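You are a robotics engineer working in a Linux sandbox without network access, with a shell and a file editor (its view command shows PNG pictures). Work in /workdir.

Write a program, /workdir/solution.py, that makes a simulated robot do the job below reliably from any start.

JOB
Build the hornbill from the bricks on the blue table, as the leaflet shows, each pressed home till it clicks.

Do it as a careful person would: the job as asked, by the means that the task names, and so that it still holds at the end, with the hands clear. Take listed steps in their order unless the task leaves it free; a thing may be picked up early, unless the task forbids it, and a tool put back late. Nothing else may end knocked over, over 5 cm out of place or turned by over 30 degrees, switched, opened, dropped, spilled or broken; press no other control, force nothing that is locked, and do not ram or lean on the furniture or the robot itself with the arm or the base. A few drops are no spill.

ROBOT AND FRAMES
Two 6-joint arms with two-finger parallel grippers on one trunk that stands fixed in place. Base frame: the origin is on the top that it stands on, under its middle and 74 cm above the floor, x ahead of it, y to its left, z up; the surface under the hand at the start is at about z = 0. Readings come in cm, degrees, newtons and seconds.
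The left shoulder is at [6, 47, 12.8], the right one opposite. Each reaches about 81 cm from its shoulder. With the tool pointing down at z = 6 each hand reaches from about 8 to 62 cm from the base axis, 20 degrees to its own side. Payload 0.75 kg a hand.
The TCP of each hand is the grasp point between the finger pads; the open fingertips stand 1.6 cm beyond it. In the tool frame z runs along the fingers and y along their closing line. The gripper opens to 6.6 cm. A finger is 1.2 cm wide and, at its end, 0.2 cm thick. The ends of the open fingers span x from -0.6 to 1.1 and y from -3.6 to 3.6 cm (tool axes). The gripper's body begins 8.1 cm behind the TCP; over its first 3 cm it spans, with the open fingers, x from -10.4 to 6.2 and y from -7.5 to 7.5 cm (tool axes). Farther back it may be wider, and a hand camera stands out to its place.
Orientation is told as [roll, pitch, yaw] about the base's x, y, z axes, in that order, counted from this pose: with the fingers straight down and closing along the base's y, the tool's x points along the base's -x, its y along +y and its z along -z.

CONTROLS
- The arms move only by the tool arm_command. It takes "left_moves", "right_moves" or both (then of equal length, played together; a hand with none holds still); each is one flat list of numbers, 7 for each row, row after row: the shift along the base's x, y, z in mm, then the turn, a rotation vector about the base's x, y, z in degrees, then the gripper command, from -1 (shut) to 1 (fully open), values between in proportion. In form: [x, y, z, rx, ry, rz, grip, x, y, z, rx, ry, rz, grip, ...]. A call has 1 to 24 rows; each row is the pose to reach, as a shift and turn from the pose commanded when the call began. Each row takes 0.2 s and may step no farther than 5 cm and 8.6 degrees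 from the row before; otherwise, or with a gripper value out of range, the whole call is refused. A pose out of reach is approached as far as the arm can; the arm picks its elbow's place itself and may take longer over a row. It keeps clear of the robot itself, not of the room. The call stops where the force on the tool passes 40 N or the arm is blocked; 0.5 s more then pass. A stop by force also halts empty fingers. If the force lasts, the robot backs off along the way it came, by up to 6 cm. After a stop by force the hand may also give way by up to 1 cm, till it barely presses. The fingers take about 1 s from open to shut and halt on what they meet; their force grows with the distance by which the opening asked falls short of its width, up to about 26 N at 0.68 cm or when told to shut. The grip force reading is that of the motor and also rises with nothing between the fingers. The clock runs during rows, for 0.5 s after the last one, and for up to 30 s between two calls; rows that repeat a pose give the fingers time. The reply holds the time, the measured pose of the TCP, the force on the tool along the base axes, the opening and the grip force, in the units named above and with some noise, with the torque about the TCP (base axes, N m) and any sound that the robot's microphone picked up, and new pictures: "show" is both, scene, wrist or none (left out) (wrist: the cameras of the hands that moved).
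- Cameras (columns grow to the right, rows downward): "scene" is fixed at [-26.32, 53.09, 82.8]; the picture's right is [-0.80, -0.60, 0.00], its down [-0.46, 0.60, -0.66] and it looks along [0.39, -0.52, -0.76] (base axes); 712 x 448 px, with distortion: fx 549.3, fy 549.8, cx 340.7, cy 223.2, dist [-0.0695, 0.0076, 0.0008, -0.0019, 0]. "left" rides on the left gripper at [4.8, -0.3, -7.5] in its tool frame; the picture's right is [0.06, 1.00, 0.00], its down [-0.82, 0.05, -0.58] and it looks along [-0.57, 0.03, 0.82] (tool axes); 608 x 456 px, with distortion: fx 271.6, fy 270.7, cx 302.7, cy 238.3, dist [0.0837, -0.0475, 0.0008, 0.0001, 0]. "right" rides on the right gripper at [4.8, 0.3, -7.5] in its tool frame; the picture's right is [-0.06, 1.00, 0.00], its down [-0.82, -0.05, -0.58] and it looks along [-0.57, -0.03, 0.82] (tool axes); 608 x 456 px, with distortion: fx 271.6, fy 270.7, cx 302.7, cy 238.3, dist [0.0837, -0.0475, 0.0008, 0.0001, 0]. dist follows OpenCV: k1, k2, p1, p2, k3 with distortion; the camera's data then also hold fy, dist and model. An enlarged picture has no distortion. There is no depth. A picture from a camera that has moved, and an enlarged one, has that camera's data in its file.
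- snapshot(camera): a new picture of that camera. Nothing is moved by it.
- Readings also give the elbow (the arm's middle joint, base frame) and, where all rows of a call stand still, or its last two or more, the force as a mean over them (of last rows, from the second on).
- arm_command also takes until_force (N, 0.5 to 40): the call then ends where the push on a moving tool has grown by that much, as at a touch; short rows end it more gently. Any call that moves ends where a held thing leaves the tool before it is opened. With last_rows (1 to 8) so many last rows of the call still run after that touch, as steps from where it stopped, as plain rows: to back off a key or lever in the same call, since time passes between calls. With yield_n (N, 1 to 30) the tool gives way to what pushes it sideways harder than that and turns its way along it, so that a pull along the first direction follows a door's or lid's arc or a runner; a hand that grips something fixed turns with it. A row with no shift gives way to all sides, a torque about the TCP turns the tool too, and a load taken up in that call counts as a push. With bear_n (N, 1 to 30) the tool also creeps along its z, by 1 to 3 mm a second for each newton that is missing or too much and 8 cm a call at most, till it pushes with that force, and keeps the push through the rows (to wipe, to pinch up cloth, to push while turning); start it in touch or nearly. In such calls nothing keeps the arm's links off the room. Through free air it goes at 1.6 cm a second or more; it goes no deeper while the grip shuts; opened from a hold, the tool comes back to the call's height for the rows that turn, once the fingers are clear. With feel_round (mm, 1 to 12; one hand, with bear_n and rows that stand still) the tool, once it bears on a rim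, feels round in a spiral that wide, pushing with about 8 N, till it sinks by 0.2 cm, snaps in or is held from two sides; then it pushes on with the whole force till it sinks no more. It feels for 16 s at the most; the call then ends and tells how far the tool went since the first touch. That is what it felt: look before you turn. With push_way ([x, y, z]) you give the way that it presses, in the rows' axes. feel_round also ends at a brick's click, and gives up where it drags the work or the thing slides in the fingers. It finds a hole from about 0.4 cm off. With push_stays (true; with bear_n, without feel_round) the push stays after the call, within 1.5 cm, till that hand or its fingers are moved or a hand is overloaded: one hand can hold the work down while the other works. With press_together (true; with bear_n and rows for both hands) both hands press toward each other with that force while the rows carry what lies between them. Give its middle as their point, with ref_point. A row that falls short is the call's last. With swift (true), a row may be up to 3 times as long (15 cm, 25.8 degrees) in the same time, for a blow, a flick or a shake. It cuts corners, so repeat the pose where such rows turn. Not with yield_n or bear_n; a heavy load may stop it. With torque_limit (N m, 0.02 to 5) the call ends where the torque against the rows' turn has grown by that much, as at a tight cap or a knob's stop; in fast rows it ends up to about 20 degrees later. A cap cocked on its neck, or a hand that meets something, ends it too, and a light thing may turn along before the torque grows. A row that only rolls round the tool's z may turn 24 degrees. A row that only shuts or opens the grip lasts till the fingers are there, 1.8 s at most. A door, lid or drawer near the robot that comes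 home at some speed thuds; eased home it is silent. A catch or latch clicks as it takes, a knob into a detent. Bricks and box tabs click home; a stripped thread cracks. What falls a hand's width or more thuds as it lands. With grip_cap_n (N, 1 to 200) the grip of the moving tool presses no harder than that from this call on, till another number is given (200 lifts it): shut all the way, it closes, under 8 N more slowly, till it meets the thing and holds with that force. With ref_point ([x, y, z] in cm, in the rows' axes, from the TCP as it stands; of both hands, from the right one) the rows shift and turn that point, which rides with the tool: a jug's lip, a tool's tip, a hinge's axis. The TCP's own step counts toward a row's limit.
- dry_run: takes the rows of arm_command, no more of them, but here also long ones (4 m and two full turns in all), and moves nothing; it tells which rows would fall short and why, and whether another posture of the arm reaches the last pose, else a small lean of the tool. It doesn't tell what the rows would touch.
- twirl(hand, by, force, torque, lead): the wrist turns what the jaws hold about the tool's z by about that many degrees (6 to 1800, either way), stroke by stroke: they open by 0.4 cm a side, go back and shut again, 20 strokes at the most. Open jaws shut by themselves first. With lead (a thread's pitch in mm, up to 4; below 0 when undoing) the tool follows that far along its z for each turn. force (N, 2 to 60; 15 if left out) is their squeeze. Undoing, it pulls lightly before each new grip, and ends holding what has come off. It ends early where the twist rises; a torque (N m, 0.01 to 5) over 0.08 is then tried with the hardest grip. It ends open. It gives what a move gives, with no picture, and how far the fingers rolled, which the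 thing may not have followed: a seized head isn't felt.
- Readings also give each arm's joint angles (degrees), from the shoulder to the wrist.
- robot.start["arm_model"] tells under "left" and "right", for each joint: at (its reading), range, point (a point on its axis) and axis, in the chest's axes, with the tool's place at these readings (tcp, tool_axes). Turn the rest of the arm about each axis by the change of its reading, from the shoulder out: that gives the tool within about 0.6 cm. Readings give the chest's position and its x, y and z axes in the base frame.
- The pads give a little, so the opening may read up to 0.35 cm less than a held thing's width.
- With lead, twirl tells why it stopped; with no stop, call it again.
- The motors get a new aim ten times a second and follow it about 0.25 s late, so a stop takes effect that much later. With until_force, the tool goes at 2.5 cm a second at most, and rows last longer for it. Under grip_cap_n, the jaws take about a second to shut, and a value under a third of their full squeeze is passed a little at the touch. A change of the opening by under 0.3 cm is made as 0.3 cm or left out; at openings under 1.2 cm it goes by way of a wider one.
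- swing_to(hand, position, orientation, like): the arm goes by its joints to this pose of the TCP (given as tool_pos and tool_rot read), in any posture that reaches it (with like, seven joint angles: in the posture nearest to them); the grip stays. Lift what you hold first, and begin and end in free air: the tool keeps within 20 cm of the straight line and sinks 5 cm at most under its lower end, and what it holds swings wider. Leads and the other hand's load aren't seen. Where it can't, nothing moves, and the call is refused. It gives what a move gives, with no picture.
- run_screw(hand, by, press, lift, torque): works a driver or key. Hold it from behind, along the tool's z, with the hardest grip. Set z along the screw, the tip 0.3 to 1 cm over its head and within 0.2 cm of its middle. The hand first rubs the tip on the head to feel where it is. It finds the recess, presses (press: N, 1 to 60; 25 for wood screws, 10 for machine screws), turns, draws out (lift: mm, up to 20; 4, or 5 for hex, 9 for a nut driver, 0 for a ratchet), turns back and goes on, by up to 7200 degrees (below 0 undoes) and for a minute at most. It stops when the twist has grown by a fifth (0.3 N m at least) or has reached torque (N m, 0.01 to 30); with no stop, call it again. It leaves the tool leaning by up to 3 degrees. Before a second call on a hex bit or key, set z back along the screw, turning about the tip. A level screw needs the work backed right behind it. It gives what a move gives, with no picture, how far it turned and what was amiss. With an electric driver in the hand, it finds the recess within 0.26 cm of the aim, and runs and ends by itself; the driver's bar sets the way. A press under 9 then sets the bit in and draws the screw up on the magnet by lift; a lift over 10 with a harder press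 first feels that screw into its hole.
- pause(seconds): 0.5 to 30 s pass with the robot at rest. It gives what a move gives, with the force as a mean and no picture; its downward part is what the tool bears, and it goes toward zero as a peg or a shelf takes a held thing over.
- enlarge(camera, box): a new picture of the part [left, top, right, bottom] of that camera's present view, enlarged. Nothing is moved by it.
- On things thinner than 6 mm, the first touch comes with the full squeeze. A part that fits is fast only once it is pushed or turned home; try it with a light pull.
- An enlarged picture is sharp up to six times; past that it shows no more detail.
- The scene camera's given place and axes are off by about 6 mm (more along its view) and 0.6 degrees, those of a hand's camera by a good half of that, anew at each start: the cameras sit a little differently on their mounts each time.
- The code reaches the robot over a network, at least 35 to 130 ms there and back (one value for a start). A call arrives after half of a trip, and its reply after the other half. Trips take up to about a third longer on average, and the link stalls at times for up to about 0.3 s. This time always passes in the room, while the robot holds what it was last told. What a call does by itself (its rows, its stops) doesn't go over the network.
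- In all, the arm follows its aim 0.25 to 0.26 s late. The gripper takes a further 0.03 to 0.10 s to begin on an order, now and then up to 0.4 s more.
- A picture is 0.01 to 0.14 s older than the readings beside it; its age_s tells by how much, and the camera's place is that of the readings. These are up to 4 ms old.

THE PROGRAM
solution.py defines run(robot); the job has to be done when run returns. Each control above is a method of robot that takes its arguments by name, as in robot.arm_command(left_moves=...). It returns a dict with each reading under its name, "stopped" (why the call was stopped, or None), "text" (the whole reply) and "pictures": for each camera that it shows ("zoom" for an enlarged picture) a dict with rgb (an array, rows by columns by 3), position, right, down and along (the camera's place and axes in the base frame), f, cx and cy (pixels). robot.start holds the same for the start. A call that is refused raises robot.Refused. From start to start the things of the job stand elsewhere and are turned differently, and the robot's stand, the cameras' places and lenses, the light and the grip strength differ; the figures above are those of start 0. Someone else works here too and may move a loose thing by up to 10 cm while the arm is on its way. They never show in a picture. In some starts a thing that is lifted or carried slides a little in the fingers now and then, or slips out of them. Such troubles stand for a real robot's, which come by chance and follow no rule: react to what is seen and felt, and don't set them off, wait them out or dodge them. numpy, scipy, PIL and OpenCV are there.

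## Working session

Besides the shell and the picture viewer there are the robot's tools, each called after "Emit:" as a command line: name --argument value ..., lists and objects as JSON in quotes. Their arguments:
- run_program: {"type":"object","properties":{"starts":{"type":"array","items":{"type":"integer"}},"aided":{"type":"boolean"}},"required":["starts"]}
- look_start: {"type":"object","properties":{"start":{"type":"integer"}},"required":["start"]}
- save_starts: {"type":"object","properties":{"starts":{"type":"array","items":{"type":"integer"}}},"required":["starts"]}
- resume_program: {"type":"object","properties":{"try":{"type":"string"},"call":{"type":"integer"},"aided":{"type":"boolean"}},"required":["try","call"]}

Start 0 reads:
time: 0.0
left_tool_pos: [38.22, 30.37, 24.75]
left_tool_rot: [0.6, 1.1, -0.1]
left_wrist_force: [-0.3, 0.1, -0.2]
left_moment: [0.02, 0.01, -0.02]
left_finger_gap: 6.6
left_grip_force: 0.0
left_joint angles: [27.3, 1.5, 0.0, 84.5, -0.1, 95.3, 27.2]
left_elbow: [12.02, 43.91, 42.59]
right_tool_pos: [34.68, -5.48, 20.51]
right_tool_rot: [-1.1, 0.9, 0.5]
right_wrist_force: [0.0, -1.1, 0.6]
right_moment: [0.01, 0.0, -0.01]
right_finger_gap: 6.6
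right_grip_force: 0.1
right_joint angles: [55.3, 33.6, 0.0, 44.9, 0.1, 103.0, 54.8]
right_elbow: [18.3, -29.3, 34.51]
chest position: [0.01, -0.01, 12.78]
chest axes: [[1.0, -0.0002, 0.0], [0.0002, 1.0, 0.0], [0.0, 0.0, 1.0]]
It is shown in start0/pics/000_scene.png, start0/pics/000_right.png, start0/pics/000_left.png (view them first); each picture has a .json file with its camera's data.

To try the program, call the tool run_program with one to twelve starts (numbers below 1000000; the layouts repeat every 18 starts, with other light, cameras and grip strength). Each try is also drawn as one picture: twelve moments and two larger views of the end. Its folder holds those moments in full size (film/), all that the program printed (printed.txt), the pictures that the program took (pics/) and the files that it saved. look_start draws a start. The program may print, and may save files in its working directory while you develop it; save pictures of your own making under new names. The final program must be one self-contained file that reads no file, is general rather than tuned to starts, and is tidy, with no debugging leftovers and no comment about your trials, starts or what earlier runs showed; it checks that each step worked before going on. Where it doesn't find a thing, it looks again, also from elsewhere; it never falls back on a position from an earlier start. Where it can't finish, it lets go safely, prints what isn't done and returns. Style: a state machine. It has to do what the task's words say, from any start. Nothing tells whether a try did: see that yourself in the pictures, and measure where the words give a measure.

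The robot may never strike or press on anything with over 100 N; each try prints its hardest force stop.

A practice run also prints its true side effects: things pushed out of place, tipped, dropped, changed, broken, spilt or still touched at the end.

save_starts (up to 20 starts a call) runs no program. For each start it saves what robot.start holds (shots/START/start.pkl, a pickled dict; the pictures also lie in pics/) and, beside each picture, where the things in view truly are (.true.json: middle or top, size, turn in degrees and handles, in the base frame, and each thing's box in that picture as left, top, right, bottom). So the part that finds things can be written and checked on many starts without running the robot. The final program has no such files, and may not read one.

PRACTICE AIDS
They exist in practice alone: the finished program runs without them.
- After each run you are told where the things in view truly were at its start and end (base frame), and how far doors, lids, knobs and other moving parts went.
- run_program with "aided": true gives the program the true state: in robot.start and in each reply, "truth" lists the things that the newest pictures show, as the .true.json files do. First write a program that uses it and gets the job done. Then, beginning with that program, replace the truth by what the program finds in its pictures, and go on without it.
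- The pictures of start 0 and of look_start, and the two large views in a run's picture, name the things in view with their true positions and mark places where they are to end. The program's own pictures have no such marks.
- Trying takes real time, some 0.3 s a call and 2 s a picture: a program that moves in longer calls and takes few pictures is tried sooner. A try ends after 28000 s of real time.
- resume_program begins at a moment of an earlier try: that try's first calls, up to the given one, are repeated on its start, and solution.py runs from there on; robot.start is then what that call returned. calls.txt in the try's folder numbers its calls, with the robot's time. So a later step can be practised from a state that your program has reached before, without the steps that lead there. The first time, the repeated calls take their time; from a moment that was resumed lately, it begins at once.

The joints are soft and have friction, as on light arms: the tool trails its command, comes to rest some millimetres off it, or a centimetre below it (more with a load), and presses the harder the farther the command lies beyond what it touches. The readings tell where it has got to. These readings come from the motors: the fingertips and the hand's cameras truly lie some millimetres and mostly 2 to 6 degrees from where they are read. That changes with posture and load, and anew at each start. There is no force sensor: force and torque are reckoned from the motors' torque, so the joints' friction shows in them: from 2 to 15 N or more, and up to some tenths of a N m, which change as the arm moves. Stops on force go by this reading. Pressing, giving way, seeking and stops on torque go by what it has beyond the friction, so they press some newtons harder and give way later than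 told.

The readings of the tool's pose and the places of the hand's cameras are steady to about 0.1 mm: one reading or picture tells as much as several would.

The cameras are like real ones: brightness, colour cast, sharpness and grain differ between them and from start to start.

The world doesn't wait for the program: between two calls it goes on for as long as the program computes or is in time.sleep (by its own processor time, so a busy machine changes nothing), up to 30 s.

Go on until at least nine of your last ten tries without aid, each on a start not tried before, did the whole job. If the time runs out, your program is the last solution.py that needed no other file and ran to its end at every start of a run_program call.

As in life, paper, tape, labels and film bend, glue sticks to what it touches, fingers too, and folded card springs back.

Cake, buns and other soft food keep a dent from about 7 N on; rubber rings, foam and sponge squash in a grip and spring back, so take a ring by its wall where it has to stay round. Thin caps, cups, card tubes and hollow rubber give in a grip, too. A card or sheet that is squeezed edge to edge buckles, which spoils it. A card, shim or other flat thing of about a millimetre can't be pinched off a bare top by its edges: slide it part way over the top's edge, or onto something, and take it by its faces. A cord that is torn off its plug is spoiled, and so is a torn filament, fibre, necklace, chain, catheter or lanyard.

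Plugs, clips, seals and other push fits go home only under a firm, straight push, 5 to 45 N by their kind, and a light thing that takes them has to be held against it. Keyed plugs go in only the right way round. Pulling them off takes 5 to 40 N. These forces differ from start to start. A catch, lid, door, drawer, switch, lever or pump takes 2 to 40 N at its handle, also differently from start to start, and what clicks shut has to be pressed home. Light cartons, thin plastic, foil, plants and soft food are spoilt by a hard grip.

```bash
cd /workdir; ls -laR . | head -60; nproc; free -g; python3 -c "import cv2, scipy, numpy; print(cv2.__version__, scipy.__version__, numpy.__version__)"; python3 --version
```

```text
.:
total 16
drwxr-xr-x  4 agent agent 4096 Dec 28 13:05 .
drwxr-xr-x 22 root  root  4096 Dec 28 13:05 ..
drwxr-xr-x  2 agent agent 4096 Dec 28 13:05 pics
drwxr-xr-x  3 agent agent 4096 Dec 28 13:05 start0

./pics:
total 8
drwxr-xr-x 2 agent agent 4096 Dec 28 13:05 .
drwxr-xr-x 4 agent agent 4096 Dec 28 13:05 ..

./start0:
total 12
drwxr-xr-x 3 agent agent 4096 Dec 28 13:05 .
drwxr-xr-x 4 agent agent 4096 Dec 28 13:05 ..
drwxr-xr-x 2 agent agent 4096 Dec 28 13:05 pics

./start0/pics:
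total 1260
drwxr-xr-x 2 agent agent   4096 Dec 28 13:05 .
drwxr-xr-x 3 agent agent   4096 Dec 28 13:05 ..
-rw-r--r-- 1 agent agent    271 Jan  1  1970 000_left.json
-rw-r--r-- 1 agent agent 401750 Jan  1  1970 000_left.png
-rw-r--r-- 1 agent agent    273 Jan  1  1970 000_right.json
-rw-r--r-- 1 agent agent 365317 Jan  1  1970 000_right.png
-rw-r--r-- 1 agent agent    273 Jan  1  1970 000_scene.json
-rw-r--r-- 1 agent agent 492896 Jan  1  1970 000_scene.png
2
               total        used        free      shared  buff/cache   available
Mem:               3           0           3           0           0           3
Swap:              0           0           0
4.12.0 1.16.1 2.3.5
Python 3.13.15
```

View /workdir/start0/pics/000_scene.png

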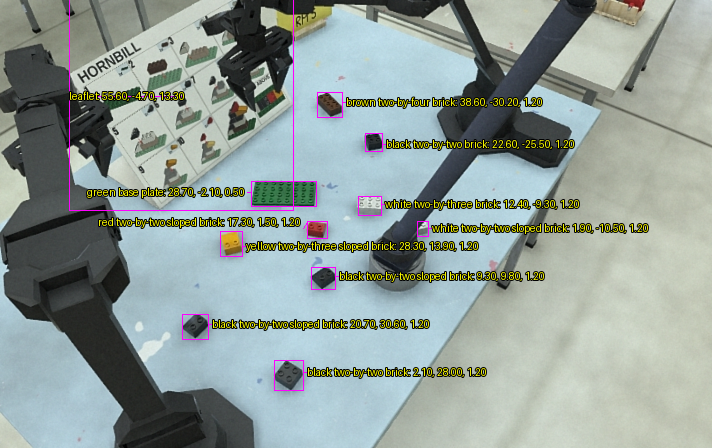

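View /workdir/start0/pics/000_right.png

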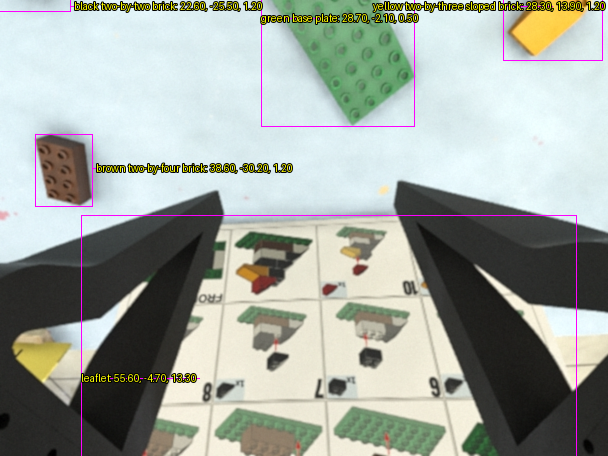

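View /workdir/start0/pics/000_left.png

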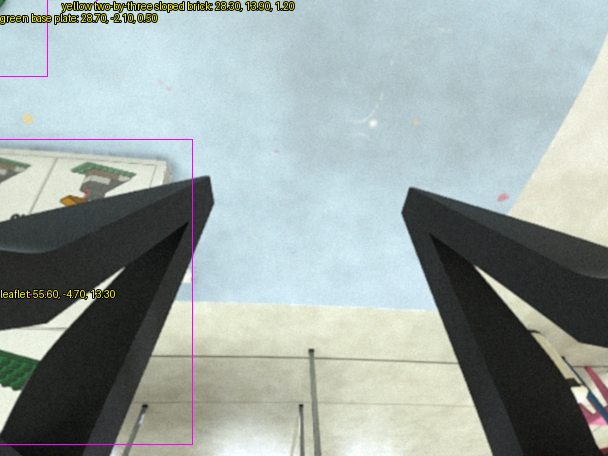

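Emit:
save_starts --starts '[0,1,2,3,4,5,6,7,8,9,10,11,12,13,14,15,16,17]'

```text
shots/0: start.pkl, pics/000_scene.true.json, pics/000_right.true.json, pics/000_left.true.json
shots/1: start.pkl, pics/000_scene.true.json, pics/000_right.true.json, pics/000_left.true.json
shots/2: start.pkl, pics/000_scene.true.json, pics/000_right.true.json, pics/000_left.true.json
shots/3: start.pkl, pics/000_scene.true.json, pics/000_right.true.json, pics/000_left.true.json
shots/4: start.pkl, pics/000_scene.true.json, pics/000_right.true.json, pics/000_left.true.json
shots/5: start.pkl, pics/000_scene.true.json, pics/000_right.true.json, pics/000_left.true.json
shots/6: start.pkl, pics/000_scene.true.json, pics/000_right.true.json, pics/000_left.true.json
shots/7: start.pkl, pics/000_scene.true.json, pics/000_right.true.json, pics/000_left.true.json
shots/8: start.pkl, pics/000_scene.true.json, pics/000_right.true.json, pics/000_left.true.json
shots/9: start.pkl, pics/000_scene.true.json, pics/000_right.true.json, pics/000_left.true.json
shots/10: start.pkl, pics/000_scene.true.json, pics/000_right.true.json, pics/000_left.true.json
shots/11: start.pkl, pics/000_scene.true.json, pics/000_right.true.json, pics/000_left.true.json
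shots/12: start.pkl, pics/000_scene.true.json, pics/000_right.true.json, pics/000_left.true.json
shots/13: start.pkl, pics/000_scene.true.json, pics/000_right.true.json, pics/000_left.true.json
shots/14: start.pkl, pics/000_scene.true.json, pics/000_right.true.json, pics/000_left.true.json
shots/15: start.pkl, pics/000_scene.true.json, pics/000_right.true.json, pics/000_left.true.json
shots/16: start.pkl, pics/000_scene.true.json, pics/000_right.true.json, pics/000_left.true.json
shots/17: start.pkl, pics/000_scene.true.json, pics/000_right.true.json, pics/000_left.true.json
```

```bash
cd /workdir; cat start0/pics/*.json; ls shots shots/0 shots/0/pics
```

```text
{"position": [33.6, 29.91, 32.29], "right": [-0.0563, 0.9984, 0.0107], "down": [0.8282, 0.0408, 0.559], "along": [0.5576, 0.0403, -0.8291], "f": 271.6, "cx": 302.7, "cy": 238.3, "fy": 270.7, "dist": [0.0837, -0.0475, 0.0008, 0.0001, 0], "model": "radial", "age_s": 0.034}{"position": [30.1, -5.07, 28.04], "right": [0.0508, 0.9984, -0.0222], "down": [0.8266, -0.0295, 0.5619], "along": [0.5605, -0.0469, -0.8269], "f": 271.6, "cx": 302.7, "cy": 238.3, "fy": 270.7, "dist": [0.0837, -0.0475, 0.0008, 0.0001, 0], "model": "radial", "age_s": 0.04}{"position": [-26.32, 53.09, 82.8], "right": [-0.7981, -0.6026, 0.0], "down": [-0.4553, 0.603, -0.655], "along": [0.3947, -0.5227, -0.7556], "f": 549.3, "cx": 340.7, "cy": 223.2, "fy": 549.8, "dist": [-0.0695, 0.0076, 0.0008, -0.0019, 0], "model": "radial", "age_s": 0.028}shots:
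0
1
10
11
12
13
14
15
16
17
2
3
4
5
6
7
8
9

shots/0:
pics
start.pkl

shots/0/pics:
000_left.json
000_left.png
000_left.true.json
000_right.json
000_right.png
000_right.true.json
000_scene.json
000_scene.png
000_scene.true.json
```

```bash
cd /workdir; cat shots/0/pics/000_scene.true.json; echo; python3 -c "
import pickle,json
s=pickle.load(open('shots/0/start.pkl','rb'))
for k,v in s.items():
    if k=='pictures':
        for c,p in v.items(): print(c,{a:(b if a!='rgb' else b.shape) for a,b in p.items()})
    else: print(k,':',v)
"
for i in $(seq 0 17); do echo "== $i"; python3 -c "
import json
t=json.load(open('shots/$i/pics/000_scene.true.json'))
for o in (t if isinstance(t,list) else t['things']): print('  ',{k:v for k,v in o.items() if k!='box'})
"; done | head -120
```

```text
{"time_s": 0.0, "things": [{"name": "green base plate", "centre": [28.7, -2.1, 0.5], "size": [12.8, 6.4, 1.1], "yaw": -145.0, "tilt": 0, "foot_top_z": [0.0, 1.1], "box": [251, 181, 316, 206]}, {"name": "brown two-by-four brick", "centre": [38.6, -30.2, 1.2], "size": [6.4, 3.2, 2.3], "yaw": -21.0, "tilt": 0, "foot_top_z": [0.0, 2.3], "box": [317, 92, 342, 117]}, {"name": "white two-by-two sloped brick", "centre": [1.9, -10.5, 1.2], "size": [3.2, 3.2, 2.3], "yaw": -38.0, "tilt": 0, "foot_top_z": [0.0, 2.3], "box": [417, 221, 428, 236]}, {"name": "white two-by-three brick", "centre": [12.4, -9.3, 1.2], "size": [4.8, 3.2, 2.3], "yaw": -148.0, "tilt": 0, "foot_top_z": [0.0, 2.3], "box": [358, 196, 381, 215]}, {"name": "black two-by-two sloped brick", "centre": [9.3, 9.8, 1.2], "size": [3.2, 3.2, 2.3], "yaw": -13.0, "tilt": 0, "foot_top_z": [0.0, 2.3], "box": [311, 267, 335, 289]}, {"name": "black two-by-two brick", "centre": [2.1, 28.0, 1.2], "size": [3.2, 3.2, 2.3], "yaw": 93.0, "tilt": 0, "foot_top_z":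 [0.0, 2.3], "box": [274, 360, 303, 390]}, {"name": "black two-by-two sloped brick", "centre": [20.7, 30.6, 1.2], "size": [3.2, 3.2, 2.3], "yaw": 0.0, "tilt": 0, "foot_top_z": [0.0, 2.3], "box": [182, 314, 208, 339]}, {"name": "black two-by-two brick", "centre": [22.6, -25.5, 1.2], "size": [3.2, 3.2, 2.3], "yaw": 52.0, "tilt": 0, "foot_top_z": [0.0, 2.3], "box": [365, 133, 382, 151]}, {"name": "yellow two-by-three sloped brick", "centre": [28.3, 13.9, 1.2], "size": [4.8, 3.2, 2.3], "yaw": -34.0, "tilt": 0, "foot_top_z": [0.0, 2.3], "box": [220, 231, 242, 256]}, {"name": "red two-by-two sloped brick", "centre": [17.3, 1.5, 1.2], "size": [3.2, 3.2, 2.3], "yaw": -65.0, "tilt": 0, "foot_top_z": [0.0, 2.3], "box": [307, 221, 327, 238]}, {"name": "leaflet", "centre": [55.6, -4.7, 13.3], "size": [42.0, 19.3, 26.5], "yaw": -90.0, "tilt": 0, "foot_top_z": [0.0, 26.5], "box": [69, -17, 293, 210]}]}
stopped : None
text : time: 0.0
left_tool_pos: [38.22, 30.37, 24.75]
left_tool_rot: [0.6, 1.1, -0.1]
left_wrist_force: [-0.3, 0.1, -0.2]
left_moment: [0.02, 0.01, -0.02]
left_finger_gap: 6.6
left_grip_force: 0.0
left_joint angles: [27.3, 1.5, 0.0, 84.5, -0.1, 95.3, 27.2]
left_elbow: [12.02, 43.91, 42.59]
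right_tool_pos: [34.68, -5.48, 20.51]
right_tool_rot: [-1.1, 0.9, 0.5]
right_wrist_force: [0.0, -1.1, 0.6]
right_moment: [0.01, 0.0, -0.01]
right_finger_gap: 6.6
right_grip_force: 0.1
right_joint angles: [55.3, 33.6, 0.0, 44.9, 0.1, 103.0, 54.8]
right_elbow: [18.3, -29.3, 34.51]
chest position: [0.01, -0.01, 12.78]
chest axes: [[1.0, -0.0002, 0.0], [0.0002, 1.0, 0.0], [0.0, 0.0, 1.0]]
time : 0.0
left_tool_pos : [38.22, 30.37, 24.75]
left_tool_rot : [0.6, 1.1, -0.1]
left_wrist_force : [-0.3, 0.1, -0.2]
left_moment : [0.02, 0.01, -0.02]
left_finger_gap : 6.6
left_grip_force : 0.0
left_joint angles : [27.3, 1.5, 0.0, 84.5, -0.1, 95.3, 27.2]
left_elbow : [12.02, 43.91, 42.59]
right_tool_pos : [34.68, -5.48, 20.51]
right_tool_rot : [-1.1, 0.9, 0.5]
right_wrist_force : [0.0, -1.1, 0.6]
right_moment : [0.01, 0.0, -0.01]
right_finger_gap : 6.6
right_grip_force : 0.1
right_joint angles : [55.3, 33.6, 0.0, 44.9, 0.1, 103.0, 54.8]
right_elbow : [18.3, -29.3, 34.51]
chest position : [0.01, -0.01, 12.78]
chest axes : [[1.0, -0.0002, 0.0], [0.0002, 1.0, 0.0], [0.0, 0.0, 1.0]]
scene {'position': array([-26.32,  53.09,  82.8 ]), 'right': array([-0.7981, -0.6026,  0.    ]), 'down': array([-0.4553,  0.603 , -0.655 ]), 'along': array([ 0.3947, -0.5227, -0.7556]), 'f': 549.3, 'cx': 340.7, 'cy': 223.2, 'fy': 549.8, 'dist': array([-0.0695,  0.0076,  0.0008, -0.0019,  0.    ]), 'model': 'radial', 'age_s': 0.028, 'rgb': (448, 712, 3)}
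right {'position': array([30.1 , -5.07, 28.04]), 'right': array([ 0.0508,  0.9984, -0.0222]), 'down': array([ 0.8266, -0.0295,  0.5619]), 'along': array([ 0.5605, -0.0469, -0.8269]), 'f': 271.6, 'cx': 302.7, 'cy': 238.3, 'fy': 270.7, 'dist': array([ 0.0837, -0.0475,  0.0008,  0.0001,  0.    ]), 'model': 'radial', 'age_s': 0.04, 'rgb': (456, 608, 3)}
left {'position': array([33.6 , 29.91, 32.29]), 'right': array([-0.0563,  0.9984,  0.0107]), 'down': array([0.8282, 0.0408, 0.559 ]), 'along': array([ 0.5576,  0.0403, -0.8291]), 'f': 271.6, 'cx': 302.7, 'cy': 238.3, 'fy': 270.7, 'dist': array([ 0.0837, -0.0475,  0.0008,  0.0001,  0.    ]), 'model': 'radial', 'age_s': 0.034, 'rgb': (456, 608, 3)}
arm_model : {'left': {'at': [27.33, 1.55, 0.0, 84.47, -0.05, 95.26, 27.15], 'range': [[-175.0, 175.0], [-104.0, 70.0], [0.0, 0.0], [2.0, 178.0], [-175.0, 175.0], [-105.0, 126.0], [-175.0, 175.0]], 'point': [[6.0, 47.0, -4.8], [6.0, 47.0, 0.0], [6.0, 47.0, 0.0], [12.01, 43.89, 29.83], [29.73, 34.74, 31.22], [38.6, 30.16, 31.92], [38.39, 30.27, 21.44]], 'axis': [[0.0, 0.0, -1.0], [0.4591, 0.8884, 0.0], [0.0, 0.0, 0.0], [0.4591, 0.8884, 0.0], [-0.8862, 0.458, -0.0695], [0.459, 0.8884, 0.0009], [0.0194, -0.011, 0.9998]], 'slides': [False, False, False, False, False, False, False], 'tcp': [38.22, 30.38, 11.95], 'tool_axes': [[-0.9998, 0.0022, 0.0186], [0.0024, 0.9999, 0.011], [-0.0186, 0.011, -0.9998]]}, 'right': {'at': [55.34, 33.6, 0.0, 44.88, 0.11, 103.0, 54.77], 'range': [[-175.0, 175.0], [-104.0, 70.0], [0.0, 0.0], [2.0, 178.0], [-175.0, 175.0], [-105.0, 126.0], [-175.0, 175.0]], 'point': [[6.0, -47.0, -4.8], [6.0, -47.0, 0.0], [6.0, -47.0, 0.0], [18.26, -29.26, 21.7], [29.4, -13.14, 25.69], [34.98, -5.08, 27.69], [34.81, -5.3, 17.22]], 'axis': [[0.0, 0.0, 1.0], [-0.8226, 0.5687, 0.0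], [0.0, 0.0, 0.0], [-0.8226, 0.5687, 0.0], [0.5572, 0.806, 0.1998], [-0.8228, 0.5683, 0.0018], [-0.0161, -0.0201, -0.9997]], 'slides': [False, False, False, False, False, False, False], 'tcp': [34.66, -5.49, 7.72], 'tool_axes': [[-0.9998, -0.0095, 0.0155], [-0.0098, 0.9998, -0.02], [-0.0153, -0.0201, -0.9997]]}}
== 0
   {'name': 'green base plate', 'centre': [28.7, -2.1, 0.5], 'size': [12.8, 6.4, 1.1], 'yaw': -145.0, 'tilt': 0, 'foot_top_z': [0.0, 1.1]}
   {'name': 'brown two-by-four brick', 'centre': [38.6, -30.2, 1.2], 'size': [6.4, 3.2, 2.3], 'yaw': -21.0, 'tilt': 0, 'foot_top_z': [0.0, 2.3]}
   {'name': 'white two-by-two sloped brick', 'centre': [1.9, -10.5, 1.2], 'size': [3.2, 3.2, 2.3], 'yaw': -38.0, 'tilt': 0, 'foot_top_z': [0.0, 2.3]}
   {'name': 'white two-by-three brick', 'centre': [12.4, -9.3, 1.2], 'size': [4.8, 3.2, 2.3], 'yaw': -148.0, 'tilt': 0, 'foot_top_z': [0.0, 2.3]}
   {'name': 'black two-by-two sloped brick', 'centre': [9.3, 9.8, 1.2], 'size': [3.2, 3.2, 2.3], 'yaw': -13.0, 'tilt': 0, 'foot_top_z': [0.0, 2.3]}
   {'name': 'black two-by-two brick', 'centre': [2.1, 28.0, 1.2], 'size': [3.2, 3.2, 2.3], 'yaw': 93.0, 'tilt': 0, 'foot_top_z': [0.0, 2.3]}
   {'name': 'black two-by-two sloped brick', 'centre': [20.7, 30.6, 1.2], 'size': [3.2, 3.2, 2.3], 'yaw': 0.0, 'tilt': 0, 'foot_top_z': [0.0, 2.3]}
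   {'name': 'black two-by-two brick', 'centre': [22.6, -25.5, 1.2], 'size': [3.2, 3.2, 2.3], 'yaw': 52.0, 'tilt': 0, 'foot_top_z': [0.0, 2.3]}
   {'name': 'yellow two-by-three sloped brick', 'centre': [28.3, 13.9, 1.2], 'size': [4.8, 3.2, 2.3], 'yaw': -34.0, 'tilt': 0, 'foot_top_z': [0.0, 2.3]}
   {'name': 'red two-by-two sloped brick', 'centre': [17.3, 1.5, 1.2], 'size': [3.2, 3.2, 2.3], 'yaw': -65.0, 'tilt': 0, 'foot_top_z': [0.0, 2.3]}
   {'name': 'leaflet', 'centre': [55.6, -4.7, 13.3], 'size': [42.0, 19.3, 26.5], 'yaw': -90.0, 'tilt': 0, 'foot_top_z': [0.0, 26.5]}
== 1
   {'name': 'green base plate', 'centre': [13.9, 6.8, 0.5], 'size': [12.8, 6.4, 1.1], 'yaw': 102.0, 'tilt': 0, 'foot_top_z': [0.0, 1.1]}
   {'name': 'brown two-by-four brick', 'centre': [22.2, 23.3, 1.2], 'size': [6.4, 3.2, 2.3], 'yaw': -127.0, 'tilt': 0, 'foot_top_z': [0.0, 2.3]}
   {'name': 'white two-by-two sloped brick', 'centre': [11.4, -31.8, 1.2], 'size': [3.2, 3.2, 2.3], 'yaw': -163.0, 'tilt': 0, 'foot_top_z': [0.0, 2.3]}
   {'name': 'white two-by-three brick', 'centre': [9.4, 18.9, 1.2], 'size': [4.8, 3.2, 2.3], 'yaw': 134.0, 'tilt': 0, 'foot_top_z': [0.0, 2.3]}
   {'name': 'black two-by-two sloped brick', 'centre': [33.9, -1.9, 1.2], 'size': [3.2, 3.2, 2.3], 'yaw': -149.0, 'tilt': 0, 'foot_top_z': [0.0, 2.3]}
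   {'name': 'black two-by-two brick', 'centre': [16.8, -26.3, 1.2], 'size': [3.2, 3.2, 2.3], 'yaw': 176.0, 'tilt': 0, 'foot_top_z': [0.0, 2.3]}
   {'name': 'black two-by-two brick', 'centre': [18.1, -12.5, 1.2], 'size': [3.2, 3.2, 2.3], 'yaw': -133.0, 'tilt': 0, 'foot_top_z': [0.0, 2.3]}
   {'name': 'yellow two-by-three sloped brick', 'centre': [14.1, 31.4, 1.2], 'size': [4.8, 3.2, 2.3], 'yaw': -25.0, 'tilt': 0, 'foot_top_z': [0.0, 2.3]}
   {'name': 'red two-by-two sloped brick', 'centre': [6.7, -11.5, 1.2], 'size': [3.2, 3.2, 2.3], 'yaw': 49.0, 'tilt': 0, 'foot_top_z': [0.0, 2.3]}
== 2
   {'name': 'green base plate', 'centre': [16.0, 3.5, 0.5], 'size': [12.8, 6.4, 1.1], 'yaw': -17.0, 'tilt': 0, 'foot_top_z': [0.0, 1.1]}
   {'name': 'brown two-by-four brick', 'centre': [36.9, -30.4, 1.2], 'size': [6.4, 3.2, 2.3], 'yaw': 65.0, 'tilt': 0, 'foot_top_z': [0.0, 2.3]}
   {'name': 'white two-by-two sloped brick', 'centre': [28.5, 4.2, 1.2], 'size': [3.2, 3.2, 2.3], 'yaw': 105.0, 'tilt': 0, 'foot_top_z': [0.0, 2.3]}
   {'name': 'white two-by-three brick', 'centre': [4.4, -11.1, 1.2], 'size': [4.8, 3.2, 2.3], 'yaw': 144.0, 'tilt': 0, 'foot_top_z': [0.0, 2.3]}
   {'name': 'black two-by-two sloped brick', 'centre': [27.3, 18.8, 1.2], 'size': [3.2, 3.2, 2.3], 'yaw': 77.0, 'tilt': 0, 'foot_top_z': [0.0, 2.3]}
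   {'name': 'black two-by-two brick', 'centre': [33.1, 13.9, 1.2], 'size': [3.2, 3.2, 2.3], 'yaw': -66.0, 'tilt': 0, 'foot_top_z': [0.0, 2.3]}
   {'name': 'black two-by-two sloped brick', 'centre': [27.4, -4.6, 1.2], 'size': [3.2, 3.2, 2.3], 'yaw': 38.0, 'tilt': 0, 'foot_top_z': [0.0, 2.3]}
   {'name': 'black two-by-two brick', 'centre': [34.5, -10.5, 1.2], 'size': [3.2, 3.2, 2.3], 'yaw': -108.0, 'tilt': 0, 'foot_top_z': [0.0, 2.3]}
   {'name': 'yellow two-by-three sloped brick', 'centre': [18.7, -21.2, 1.2], 'size': [4.8, 3.2, 2.3], 'yaw': 89.0, 'tilt': 0, 'foot_top_z': [0.0, 2.3]}
   {'name': 'red two-by-two sloped brick', 'centre': [9.3, 19.7, 1.2], 'size': [3.2, 3.2, 2.3], 'yaw': 140.0, 'tilt': 0, 'foot_top_z': [0.0, 2.3]}
   {'name': 'leaflet', 'centre': [53.6, -14.6, 13.3], 'size': [42.0, 19.3, 26.5], 'yaw': -91.0, 'tilt': 0, 'foot_top_z': [0.0, 26.5]}
== 3
   {'name': 'green base plate', 'centre': [19.3, 4.5, 0.5], 'size': [12.8, 6.4, 1.1], 'yaw': 37.0, 'tilt': 0, 'foot_top_z': [0.0, 1.1]}
   {'name': 'brown two-by-four brick', 'centre': [14.0, -22.7, 1.2], 'size': [6.4, 3.2, 2.3], 'yaw': -155.0, 'tilt': 0, 'foot_top_z': [0.0, 2.3]}
   {'name': 'white two-by-two sloped brick', 'centre': [8.4, -6.8, 1.2], 'size': [3.2, 3.2, 2.3], 'yaw': -141.0, 'tilt': 0, 'foot_top_z': [0.0, 2.3]}
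   {'name': 'white two-by-three brick', 'centre': [24.7, -7.7, 1.2], 'size': [4.8, 3.2, 2.3], 'yaw': 99.0, 'tilt': 0, 'foot_top_z': [0.0, 2.3]}
   {'name': 'black two-by-two sloped brick', 'centre': [4.9, 34.1, 1.2], 'size': [3.2, 3.2, 2.3], 'yaw': 54.0, 'tilt': 0, 'foot_top_z': [0.0, 2.3]}
   {'name': 'black two-by-two brick', 'centre': [7.1, 9.4, 1.2], 'size': [3.2, 3.2, 2.3], 'yaw': 59.0, 'tilt': 0, 'foot_top_z': [0.0, 2.3]}
   {'name': 'black two-by-two sloped brick', 'centre': [34.1, 16.4, 1.2], 'size': [3.2, 3.2, 2.3], 'yaw': -147.0, 'tilt': 0, 'foot_top_z': [0.0, 2.3]}
   {'name': 'black two-by-two brick', 'centre': [3.5, -27.0, 1.2], 'size': [3.2, 3.2, 2.3], 'yaw': 142.0, 'tilt': 0, 'foot_top_z': [0.0, 2.3]}
   {'name': 'yellow two-by-three sloped brick', 'centre': [18.6, -32.3, 1.2], 'size': [4.8, 3.2, 2.3], 'yaw': 48.0, 'tilt': 0, 'foot_top_z': [0.0, 2.3]}
   {'name': 'red two-by-two sloped brick', 'centre': [-1.8, 11.7, 1.2], 'size': [3.2, 3.2, 2.3], 'yaw': 72.0, 'tilt': 0, 'foot_top_z': [0.0, 2.3]}
   {'name': 'leaflet', 'centre': [45.8, -10.6, 13.3], 'size': [42.0, 19.3, 26.5], 'yaw': -86.0, 'tilt': 0, 'foot_top_z': [0.0, 26.5]}
== 4
   {'name': 'green base plate', 'centre': [22.9, -11.5, 0.5], 'size': [12.8, 6.4, 1.1], 'yaw': -110.0, 'tilt': 0, 'foot_top_z': [0.0, 1.1]}
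   {'name': 'brown two-by-four brick', 'centre': [33.6, -15.6, 1.2], 'size': [6.4, 3.2, 2.3], 'yaw': 72.0, 'tilt': 0, 'foot_top_z': [0.0, 2.3]}
   {'name': 'white two-by-two sloped brick', 'centre': [29.8, 1.0, 1.2], 'size': [3.2, 3.2, 2.3], 'yaw': -139.0, 'tilt': 0, 'foot_top_z': [0.0, 2.3]}
   {'name': 'white two-by-three brick', 'centre': [27.7, -40.0, 1.2], 'size': [4.8, 3.2, 2.3], 'yaw': 31.0, 'tilt': 0, 'foot_top_z': [0.0, 2.3]}
   {'name': 'black two-by-two sloped brick', 'centre': [19.0, 11.2, 1.2], 'size': [3.2, 3.2, 2.3], 'yaw': 5.0, 'tilt': 0, 'foot_top_z': [0.0, 2.3]}
   {'name': 'black two-by-two brick', 'centre': [22.1, 2.0, 1.2], 'size': [3.2, 3.2, 2.3], 'yaw': 145.0, 'tilt': 0, 'foot_top_z': [0.0, 2.3]}
   {'name': 'black two-by-two sloped brick', 'centre': [30.4, 12.0, 1.2], 'size': [3.2, 3.2, 2.3], 'yaw': -51.0, 'tilt': 0, 'foot_top_z': [0.0, 2.3]}
   {'name': 'black two-by-two brick', 'centre': [21.6, -33.0, 1.2], 'size': [3.2, 3.2, 2.3], 'yaw': -25.0, 'tilt': 0, 'foot_top_z': [0.0, 2.3]}
   {'name': 'yellow two-by-three sloped brick', 'centre': [5.1, -11.1, 1.2], 'size': [4.8, 3.2, 2.3], 'yaw': 15.0, 'tilt': 0, 'foot_top_z': [0.0, 2.3]}
   {'name': 'red two-by-two sloped brick', 'centre': [8.0, 26.3, 1.2], 'size': [3.2, 3.2, 2.3], 'yaw': 12.0, 'tilt': 0, 'foot_top_z': [0.0, 2.3]}
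   {'name': 'leaflet', 'centre': [50.2, -4.7, 13.3], 'size': [42.0, 19.3, 26.5], 'yaw': -90.0, 'tilt': 0, 'foot_top_z': [0.0, 26.5]}
== 5
   {'name': 'green base plate', 'centre': [21.8, 6.4, 0.5], 'size': [12.8, 6.4, 1.1], 'yaw': -114.0, 'tilt': 0, 'foot_top_z': [0.0, 1.1]}
   {'name': 'brown two-by-four brick', 'centre': [14.9, -12.9, 1.2], 'size': [6.4, 3.2, 2.3], 'yaw': 94.0, 'tilt': 0, 'foot_top_z': [0.0, 2.3]}
   {'name': 'white two-by-two sloped brick', 'centre': [22.7, 27.1, 1.2], 'size': [3.2, 3.2, 2.3], 'yaw': -150.0, 'tilt': 0, 'foot_top_z': [0.0, 2.3]}
   {'name': 'white two-by-three brick', 'centre': [22.9, -12.0, 1.2], 'size': [4.8, 3.2, 2.3], 'yaw': 101.0, 'tilt': 0, 'foot_top_z': [0.0, 2.3]}
   {'name': 'black two-by-two sloped brick', 'centre': [19.2, 36.3, 1.2], 'size': [3.2, 3.2, 2.3], 'yaw': -96.0, 'tilt': 0, 'foot_top_z': [0.0, 2.3]}
   {'name': 'black two-by-two brick', 'centre': [9.9, 19.3, 1.2], 'size': [3.2, 3.2, 2.3], 'yaw': 33.0, 'tilt': 0, 'foot_top_z': [0.0, 2.3]}
   {'name': 'black two-by-two sloped brick', 'centre': [34.1, 22.0, 1.2], 'size': [3.2, 3.2, 2.3], 'yaw': -171.0, 'tilt': 0, 'foot_top_z': [0.0, 2.3]}
   {'name': 'black two-by-two brick', 'centre': [-0.7, -10.0, 1.2], 'size': [3.2, 3.2, 2.3], 'yaw': -118.0, 'tilt': 0, 'foot_top_z': [0.0, 2.3]}
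   {'name': 'yellow two-by-three sloped brick', 'centre': [33.6, -26.0, 1.2], 'size': [4.8, 3.2, 2.3], 'yaw': -117.0, 'tilt': 0, 'foot_top_z': [0.0, 2.3]}
   {'name': 'red two-by-two sloped brick', 'centre': [9.5, 24.9, 1.2], 'size': [3.2, 3.2, 2.3], 'yaw': 96.0, 'tilt': 0, 'foot_top_z': [0.0, 2.3]}
   {'name': 'leaflet', 'centre': [53.6, 2.6, 13.3], 'size': [42.0, 19.3, 26.5], 'yaw': -86.0, 'tilt': 0, 'foot_top_z': [0.0, 26.5]}
== 6
   {'name': 'green base plate', 'centre': [29.8, -4.7, 0.5], 'size': [12.8, 6.4, 1.1], 'yaw': -10.0, 'tilt': 0, 'foot_top_z': [0.0, 1.1]}
   {'name': 'brown two-by-four brick', 'centre': [22.2, -36.5, 1.2], 'size': [6.4, 3.2, 2.3], 'yaw': 127.0, 'tilt': 0, 'foot_top_z': [0.0, 2.3]}
   {'name': 'white two-by-two sloped brick', 'centre': [34.4, -16.2, 1.2], 'size': [3.2, 3.2, 2.3], 'yaw': 95.0, 'tilt': 0, 'foot_top_z': [0.0, 2.3]}
   {'name': 'white two-by-three brick', 'centre': [26.3, -21.0, 1.2], 'size': [4.8, 3.2, 2.3], 'yaw': -166.0, 'tilt': 0, 'foot_top_z': [0.0, 2.3]}
   {'name': 'black two-by-two sloped brick', 'centre': [27.8, 26.4, 1.2], 'size': [3.2, 3.2, 2.3], 'yaw': 126.0, 'tilt': 0, 'foot_top_z': [0.0, 2.3]}
   {'name': 'black two-by-two brick', 'centre': [24.4, 7.9, 1.2], 'size': [3.2, 3.2, 2.3], 'yaw': -43.0, 'tilt': 0, 'foot_top_z': [0.0, 2.3]}
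   {'name': 'black two-by-two sloped brick', 'centre': [15.6, -6.8, 1.2], 'size': [3.2, 3.2, 2.3], 'yaw': 20.0, 'tilt': 0, 'foot_top_z': [0.0, 2.3]}
   {'name': 'black two-by-two brick', 'centre': [17.9, 2.3, 1.2], 'size': [3.2, 3.2, 2.3], 'yaw': 107.0, 'tilt': 0, 'foot_top_z': [0.0, 2.3]}
   {'name': 'yellow two-by-three sloped brick', 'centre': [13.7, -26.9, 1.2], 'size': [4.8, 3.2, 2.3], 'yaw': -11.0, 'tilt': 0, 'foot_top_z': [0.0, 2.3]}
   {'name': 'red two-by-two sloped brick', 'centre': [8.6, -10.8, 1.2], 'size': [3.2, 3.2, 2.3], 'yaw': -117.0, 'tilt': 0, 'foot_top_z': [0.0, 2.3]}
   {'name': 'leaflet', 'centre': [53.6, -11.5, 13.3], 'size': [42.0, 19.3, 26.5], 'yaw': -99.0, 'tilt': 0, 'foot_top_z': [0.0, 26.5]}
== 7
   {'name': 'green base plate', 'centre': [17.3, -11.1, 0.5], 'size': [12.8, 6.4, 1.1], 'yaw': -125.0, 'tilt': 0, 'foot_top_z': [0.0, 1.1]}
   {'name': 'brown two-by-four brick', 'centre': [34.5, -17.2, 1.2], 'size': [6.4, 3.2, 2.3], 'yaw': -148.0, 'tilt': 0, 'foot_top_z': [0.0, 2.3]}
   {'name': 'white two-by-two sloped brick', 'centre': [39.4, 5.8, 1.2], 'size': [3.2, 3.2, 2.3], 'yaw': 105.0, 'tilt': 0, 'foot_top_z': [0.0, 2.3]}
   {'name': 'white two-by-three brick', 'centre': [29.3, -5.6, 1.2], 'size': [4.8, 3.2, 2.3], 'yaw': 16.0, 'tilt': 0, 'foot_top_z': [0.0, 2.3]}
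   {'name': 'black two-by-two sloped brick', 'centre': [35.4, 29.0, 1.2], 'size': [3.2, 3.2, 2.3], 'yaw': -127.0, 'tilt': 0, 'foot_top_z': [0.0, 2.3]}
   {'name': 'black two-by-two brick', 'centre': [35.7, 11.3, 1.2], 'size': [3.2, 3.2, 2.3], 'yaw': 169.0, 'tilt': 0, 'foot_top_z': [0.0, 2.3]}
   {'name': 'black two-by-two sloped brick', 'centre': [17.9, 2.7, 1.2], 'size': [3.2, 3.2, 2.3], 'yaw': 85.0, 'tilt': 0, 'foot_top_z': [0.0, 2.3]}
   {'name': 'black two-by-two brick', 'centre': [34.7, -26.0, 1.2], 'size': [3.2, 3.2, 2.3], 'yaw': 156.0, 'tilt': 0, 'foot_top_z': [0.0, 2.3]}
   {'name': 'yellow two-by-three sloped brick', 'centre': [3.1, -19.7, 1.2], 'size': [4.8, 3.2, 2.3], 'yaw': 138.0, 'tilt': 0, 'foot_top_z': [0.0, 2.3]}
   {'name': 'red two-by-two sloped brick', 'centre': [32.8, 16.8, 1.2], 'size': [3.2, 3.2, 2.3], 'yaw': 159.0, 'tilt': 0, 'foot_top_z': [0.0, 2.3]}
   {'name': 'leaflet', 'centre': [61.9, 5.3, 13.3], 'size': [42.0, 19.3, 26.5], 'yaw': -88.0, 'tilt': 0, 'foot_top_z': [0.0, 26.5]}
== 8
   {'name': 'green base plate', 'centre': [26.1, 9.5, 0.5], 'size': [12.8, 6.4, 1.1], 'yaw': -88.0, 'tilt': 0, 'foot_top_z': [0.0, 1.1]}
   {'name': 'brown two-by-four brick', 'centre': [24.6, -31.7, 1.2], 'size': [6.4, 3.2, 2.3], 'yaw': -32.0, 'tilt': 0, 'foot_top_z': [0.0, 2.3]}
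   {'name': 'white two-by-two sloped brick', 'centre': [21.9, 26.1, 1.2], 'size': [3.2, 3.2, 2.3], 'yaw': -47.0, 'tilt': 0, 'foot_top_z': [0.0, 2.3]}
   {'name': 'white two-by-three brick', 'centre': [12.4, -0.4, 1.2], 'size': [4.8, 3.2, 2.3], 'yaw': -135.0, 'tilt': 0, 'foot_top_z': [0.0, 2.3]}
   {'name': 'black two-by-two sloped brick', 'centre': [21.0, -9.9, 1.2], 'size': [3.2, 3.2, 2.3], 'yaw': 126.0, 'tilt': 0, 'foot_top_z': [0.0, 2.3]}
   {'name': 'black two-by-two brick', 'centre': [33.2, 19.6, 1.2], 'size': [3.2, 3.2, 2.3], 'yaw': 144.0, 'tilt': 0, 'foot_top_z': [0.0, 2.3]}
   {'name': 'black two-by-two sloped brick', 'centre': [35.2, 31.8, 1.2], 'size': [3.2, 3.2, 2.3], 'yaw': -102.0, 'tilt': 0, 'foot_top_z': [0.0, 2.3]}
   {'name': 'black two-by-two brick', 'centre': [36.7, -32.9, 1.2], 'size': [3.2, 3.2, 2.3], 'yaw': 104.0, 'tilt': 0, 'foot_top_z': [0.0, 2.3]}
   {'name': 'yellow two-by-three sloped brick', 'centre': [26.4, -23.0, 1.2], 'size': [4.8, 3.2, 2.3], 'yaw': -98.0, 'tilt': 0, 'foot_top_z': [0.0, 2.3]}
   {'name': 'red two-by-two sloped brick', 'centre': [14.2, 14.3, 1.2], 'size': [3.2, 3.2, 2.3], 'yaw': 3.0, 'tilt': 0, 'foot_top_z': [0.0, 2.3]}
   {'name': 'leaflet', 'centre': [58.9, 2.0, 13.3], 'size': [42.0, 19.3, 26.5], 'yaw': -78.0, 'tilt': 0, 'foot_top_z': [0.0, 26.5]}
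== 9
   {'name': 'green base plate', 'centre': [39.3, -6.1, 0.5], 'size': [12.8, 6.4, 1.1], 'yaw': 123.0, 'tilt': 0, 'foot_top_z': [0.0, 1.1]}
   {'name': 'brown two-by-four brick', 'centre': [23.3, -19.8, 1.2], 'size': [6.4, 3.2, 2.3], 'yaw': 108.0, 'tilt': 0, 'foot_top_z': [0.0, 2.3]}
   {'name': 'white two-by-two sloped brick', 'centre': [17.4, -0.4, 1.2], 'size': [3.2, 3.2, 2.3], 'yaw': -141.0, 'tilt': 0, 'foot_top_z': [0.0, 2.3]}
   {'name': 'white two-by-three brick', 'centre': [40.1, -23.0, 1.2], 'size': [4.8, 3.2, 2.3], 'yaw': 174.0, 'tilt': 0, 'foot_top_z': [0.0, 2.3]}
   {'name': 'black two-by-two sloped brick', 'centre': [19.1, 8.4, 1.2], 'size': [3.2, 3.2, 2.3], 'yaw': -75.0, 'tilt': 0, 'foot_top_z': [0.0, 2.3]}
   {'name': 'black two-by-two brick', 'centre': [26.2, 12.7, 1.2], 'size': [3.2, 3.2, 2.3], 'yaw': 8.0, 'tilt': 0, 'foot_top_z': [0.0, 2.3]}
   {'name': 'black two-by-two sloped brick', 'centre': [27.2, -3.1, 1.2], 'size': [3.2, 3.2, 2.3], 'yaw': -95.0, 'tilt': 0, 'foot_top_z': [0.0, 2.3]}
   {'name': 'black two-by-two brick', 'centre': [18.3, -29.1, 1.2], 'size': [3.2, 3.2, 2.3], 'yaw': -126.0, 'tilt': 0, 'foot_top_z': [0.0, 2.3]}
   {'name': 'yellow two-by-three sloped brick', 'centre': [28.8, 2.4, 1.2], 'size': [4.8, 3.2, 2.3], 'yaw': 178.0, 'tilt': 0, 'foot_top_z': [0.0, 2.3]}
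   {'name': 'red two-by-two sloped brick', 'centre': [32.6, 25.1, 1.2], 'size': [3.2, 3.2, 2.3], 'yaw': 73.0, 'tilt': 0, 'foot_top_z': [0.0, 2.3]}
   {'name': 'leaflet', 'centre': [62.2, 6.5, 13.3], 'size': [42.0, 19.3, 26.5], 'yaw': -92.0, 'tilt': 0, 'foot_top_z': [0.0, 26.5]}
== 10
   {'name': 'green base plate', 'centre': [19.1, -8.2, 0.5], 'size': [12.8, 6.4, 1.1], 'yaw': 20.0, 'tilt': 0, 'foot_top_z': [0.0, 1.1]}
```

```bash
cd /workdir; mkdir -p v; python3 -c "
import cv2,numpy as np
ims=[cv2.imread(f'shots/{i}/pics/000_scene.png') for i in range(18)]
for k in range(3):
    a=ims[6*k:6*k+6]
    for j,im in enumerate(a): cv2.putText(im,str(6*k+j),(650,430),0,1,(0,0,255),2)
    cv2.imwrite(f'v/sc{k}.png',np.vstack([np.hstack(a[0:2]),np.hstack(a[2:4]),np.hstack(a[4:6])]))
"
```

```text
(no output)
```

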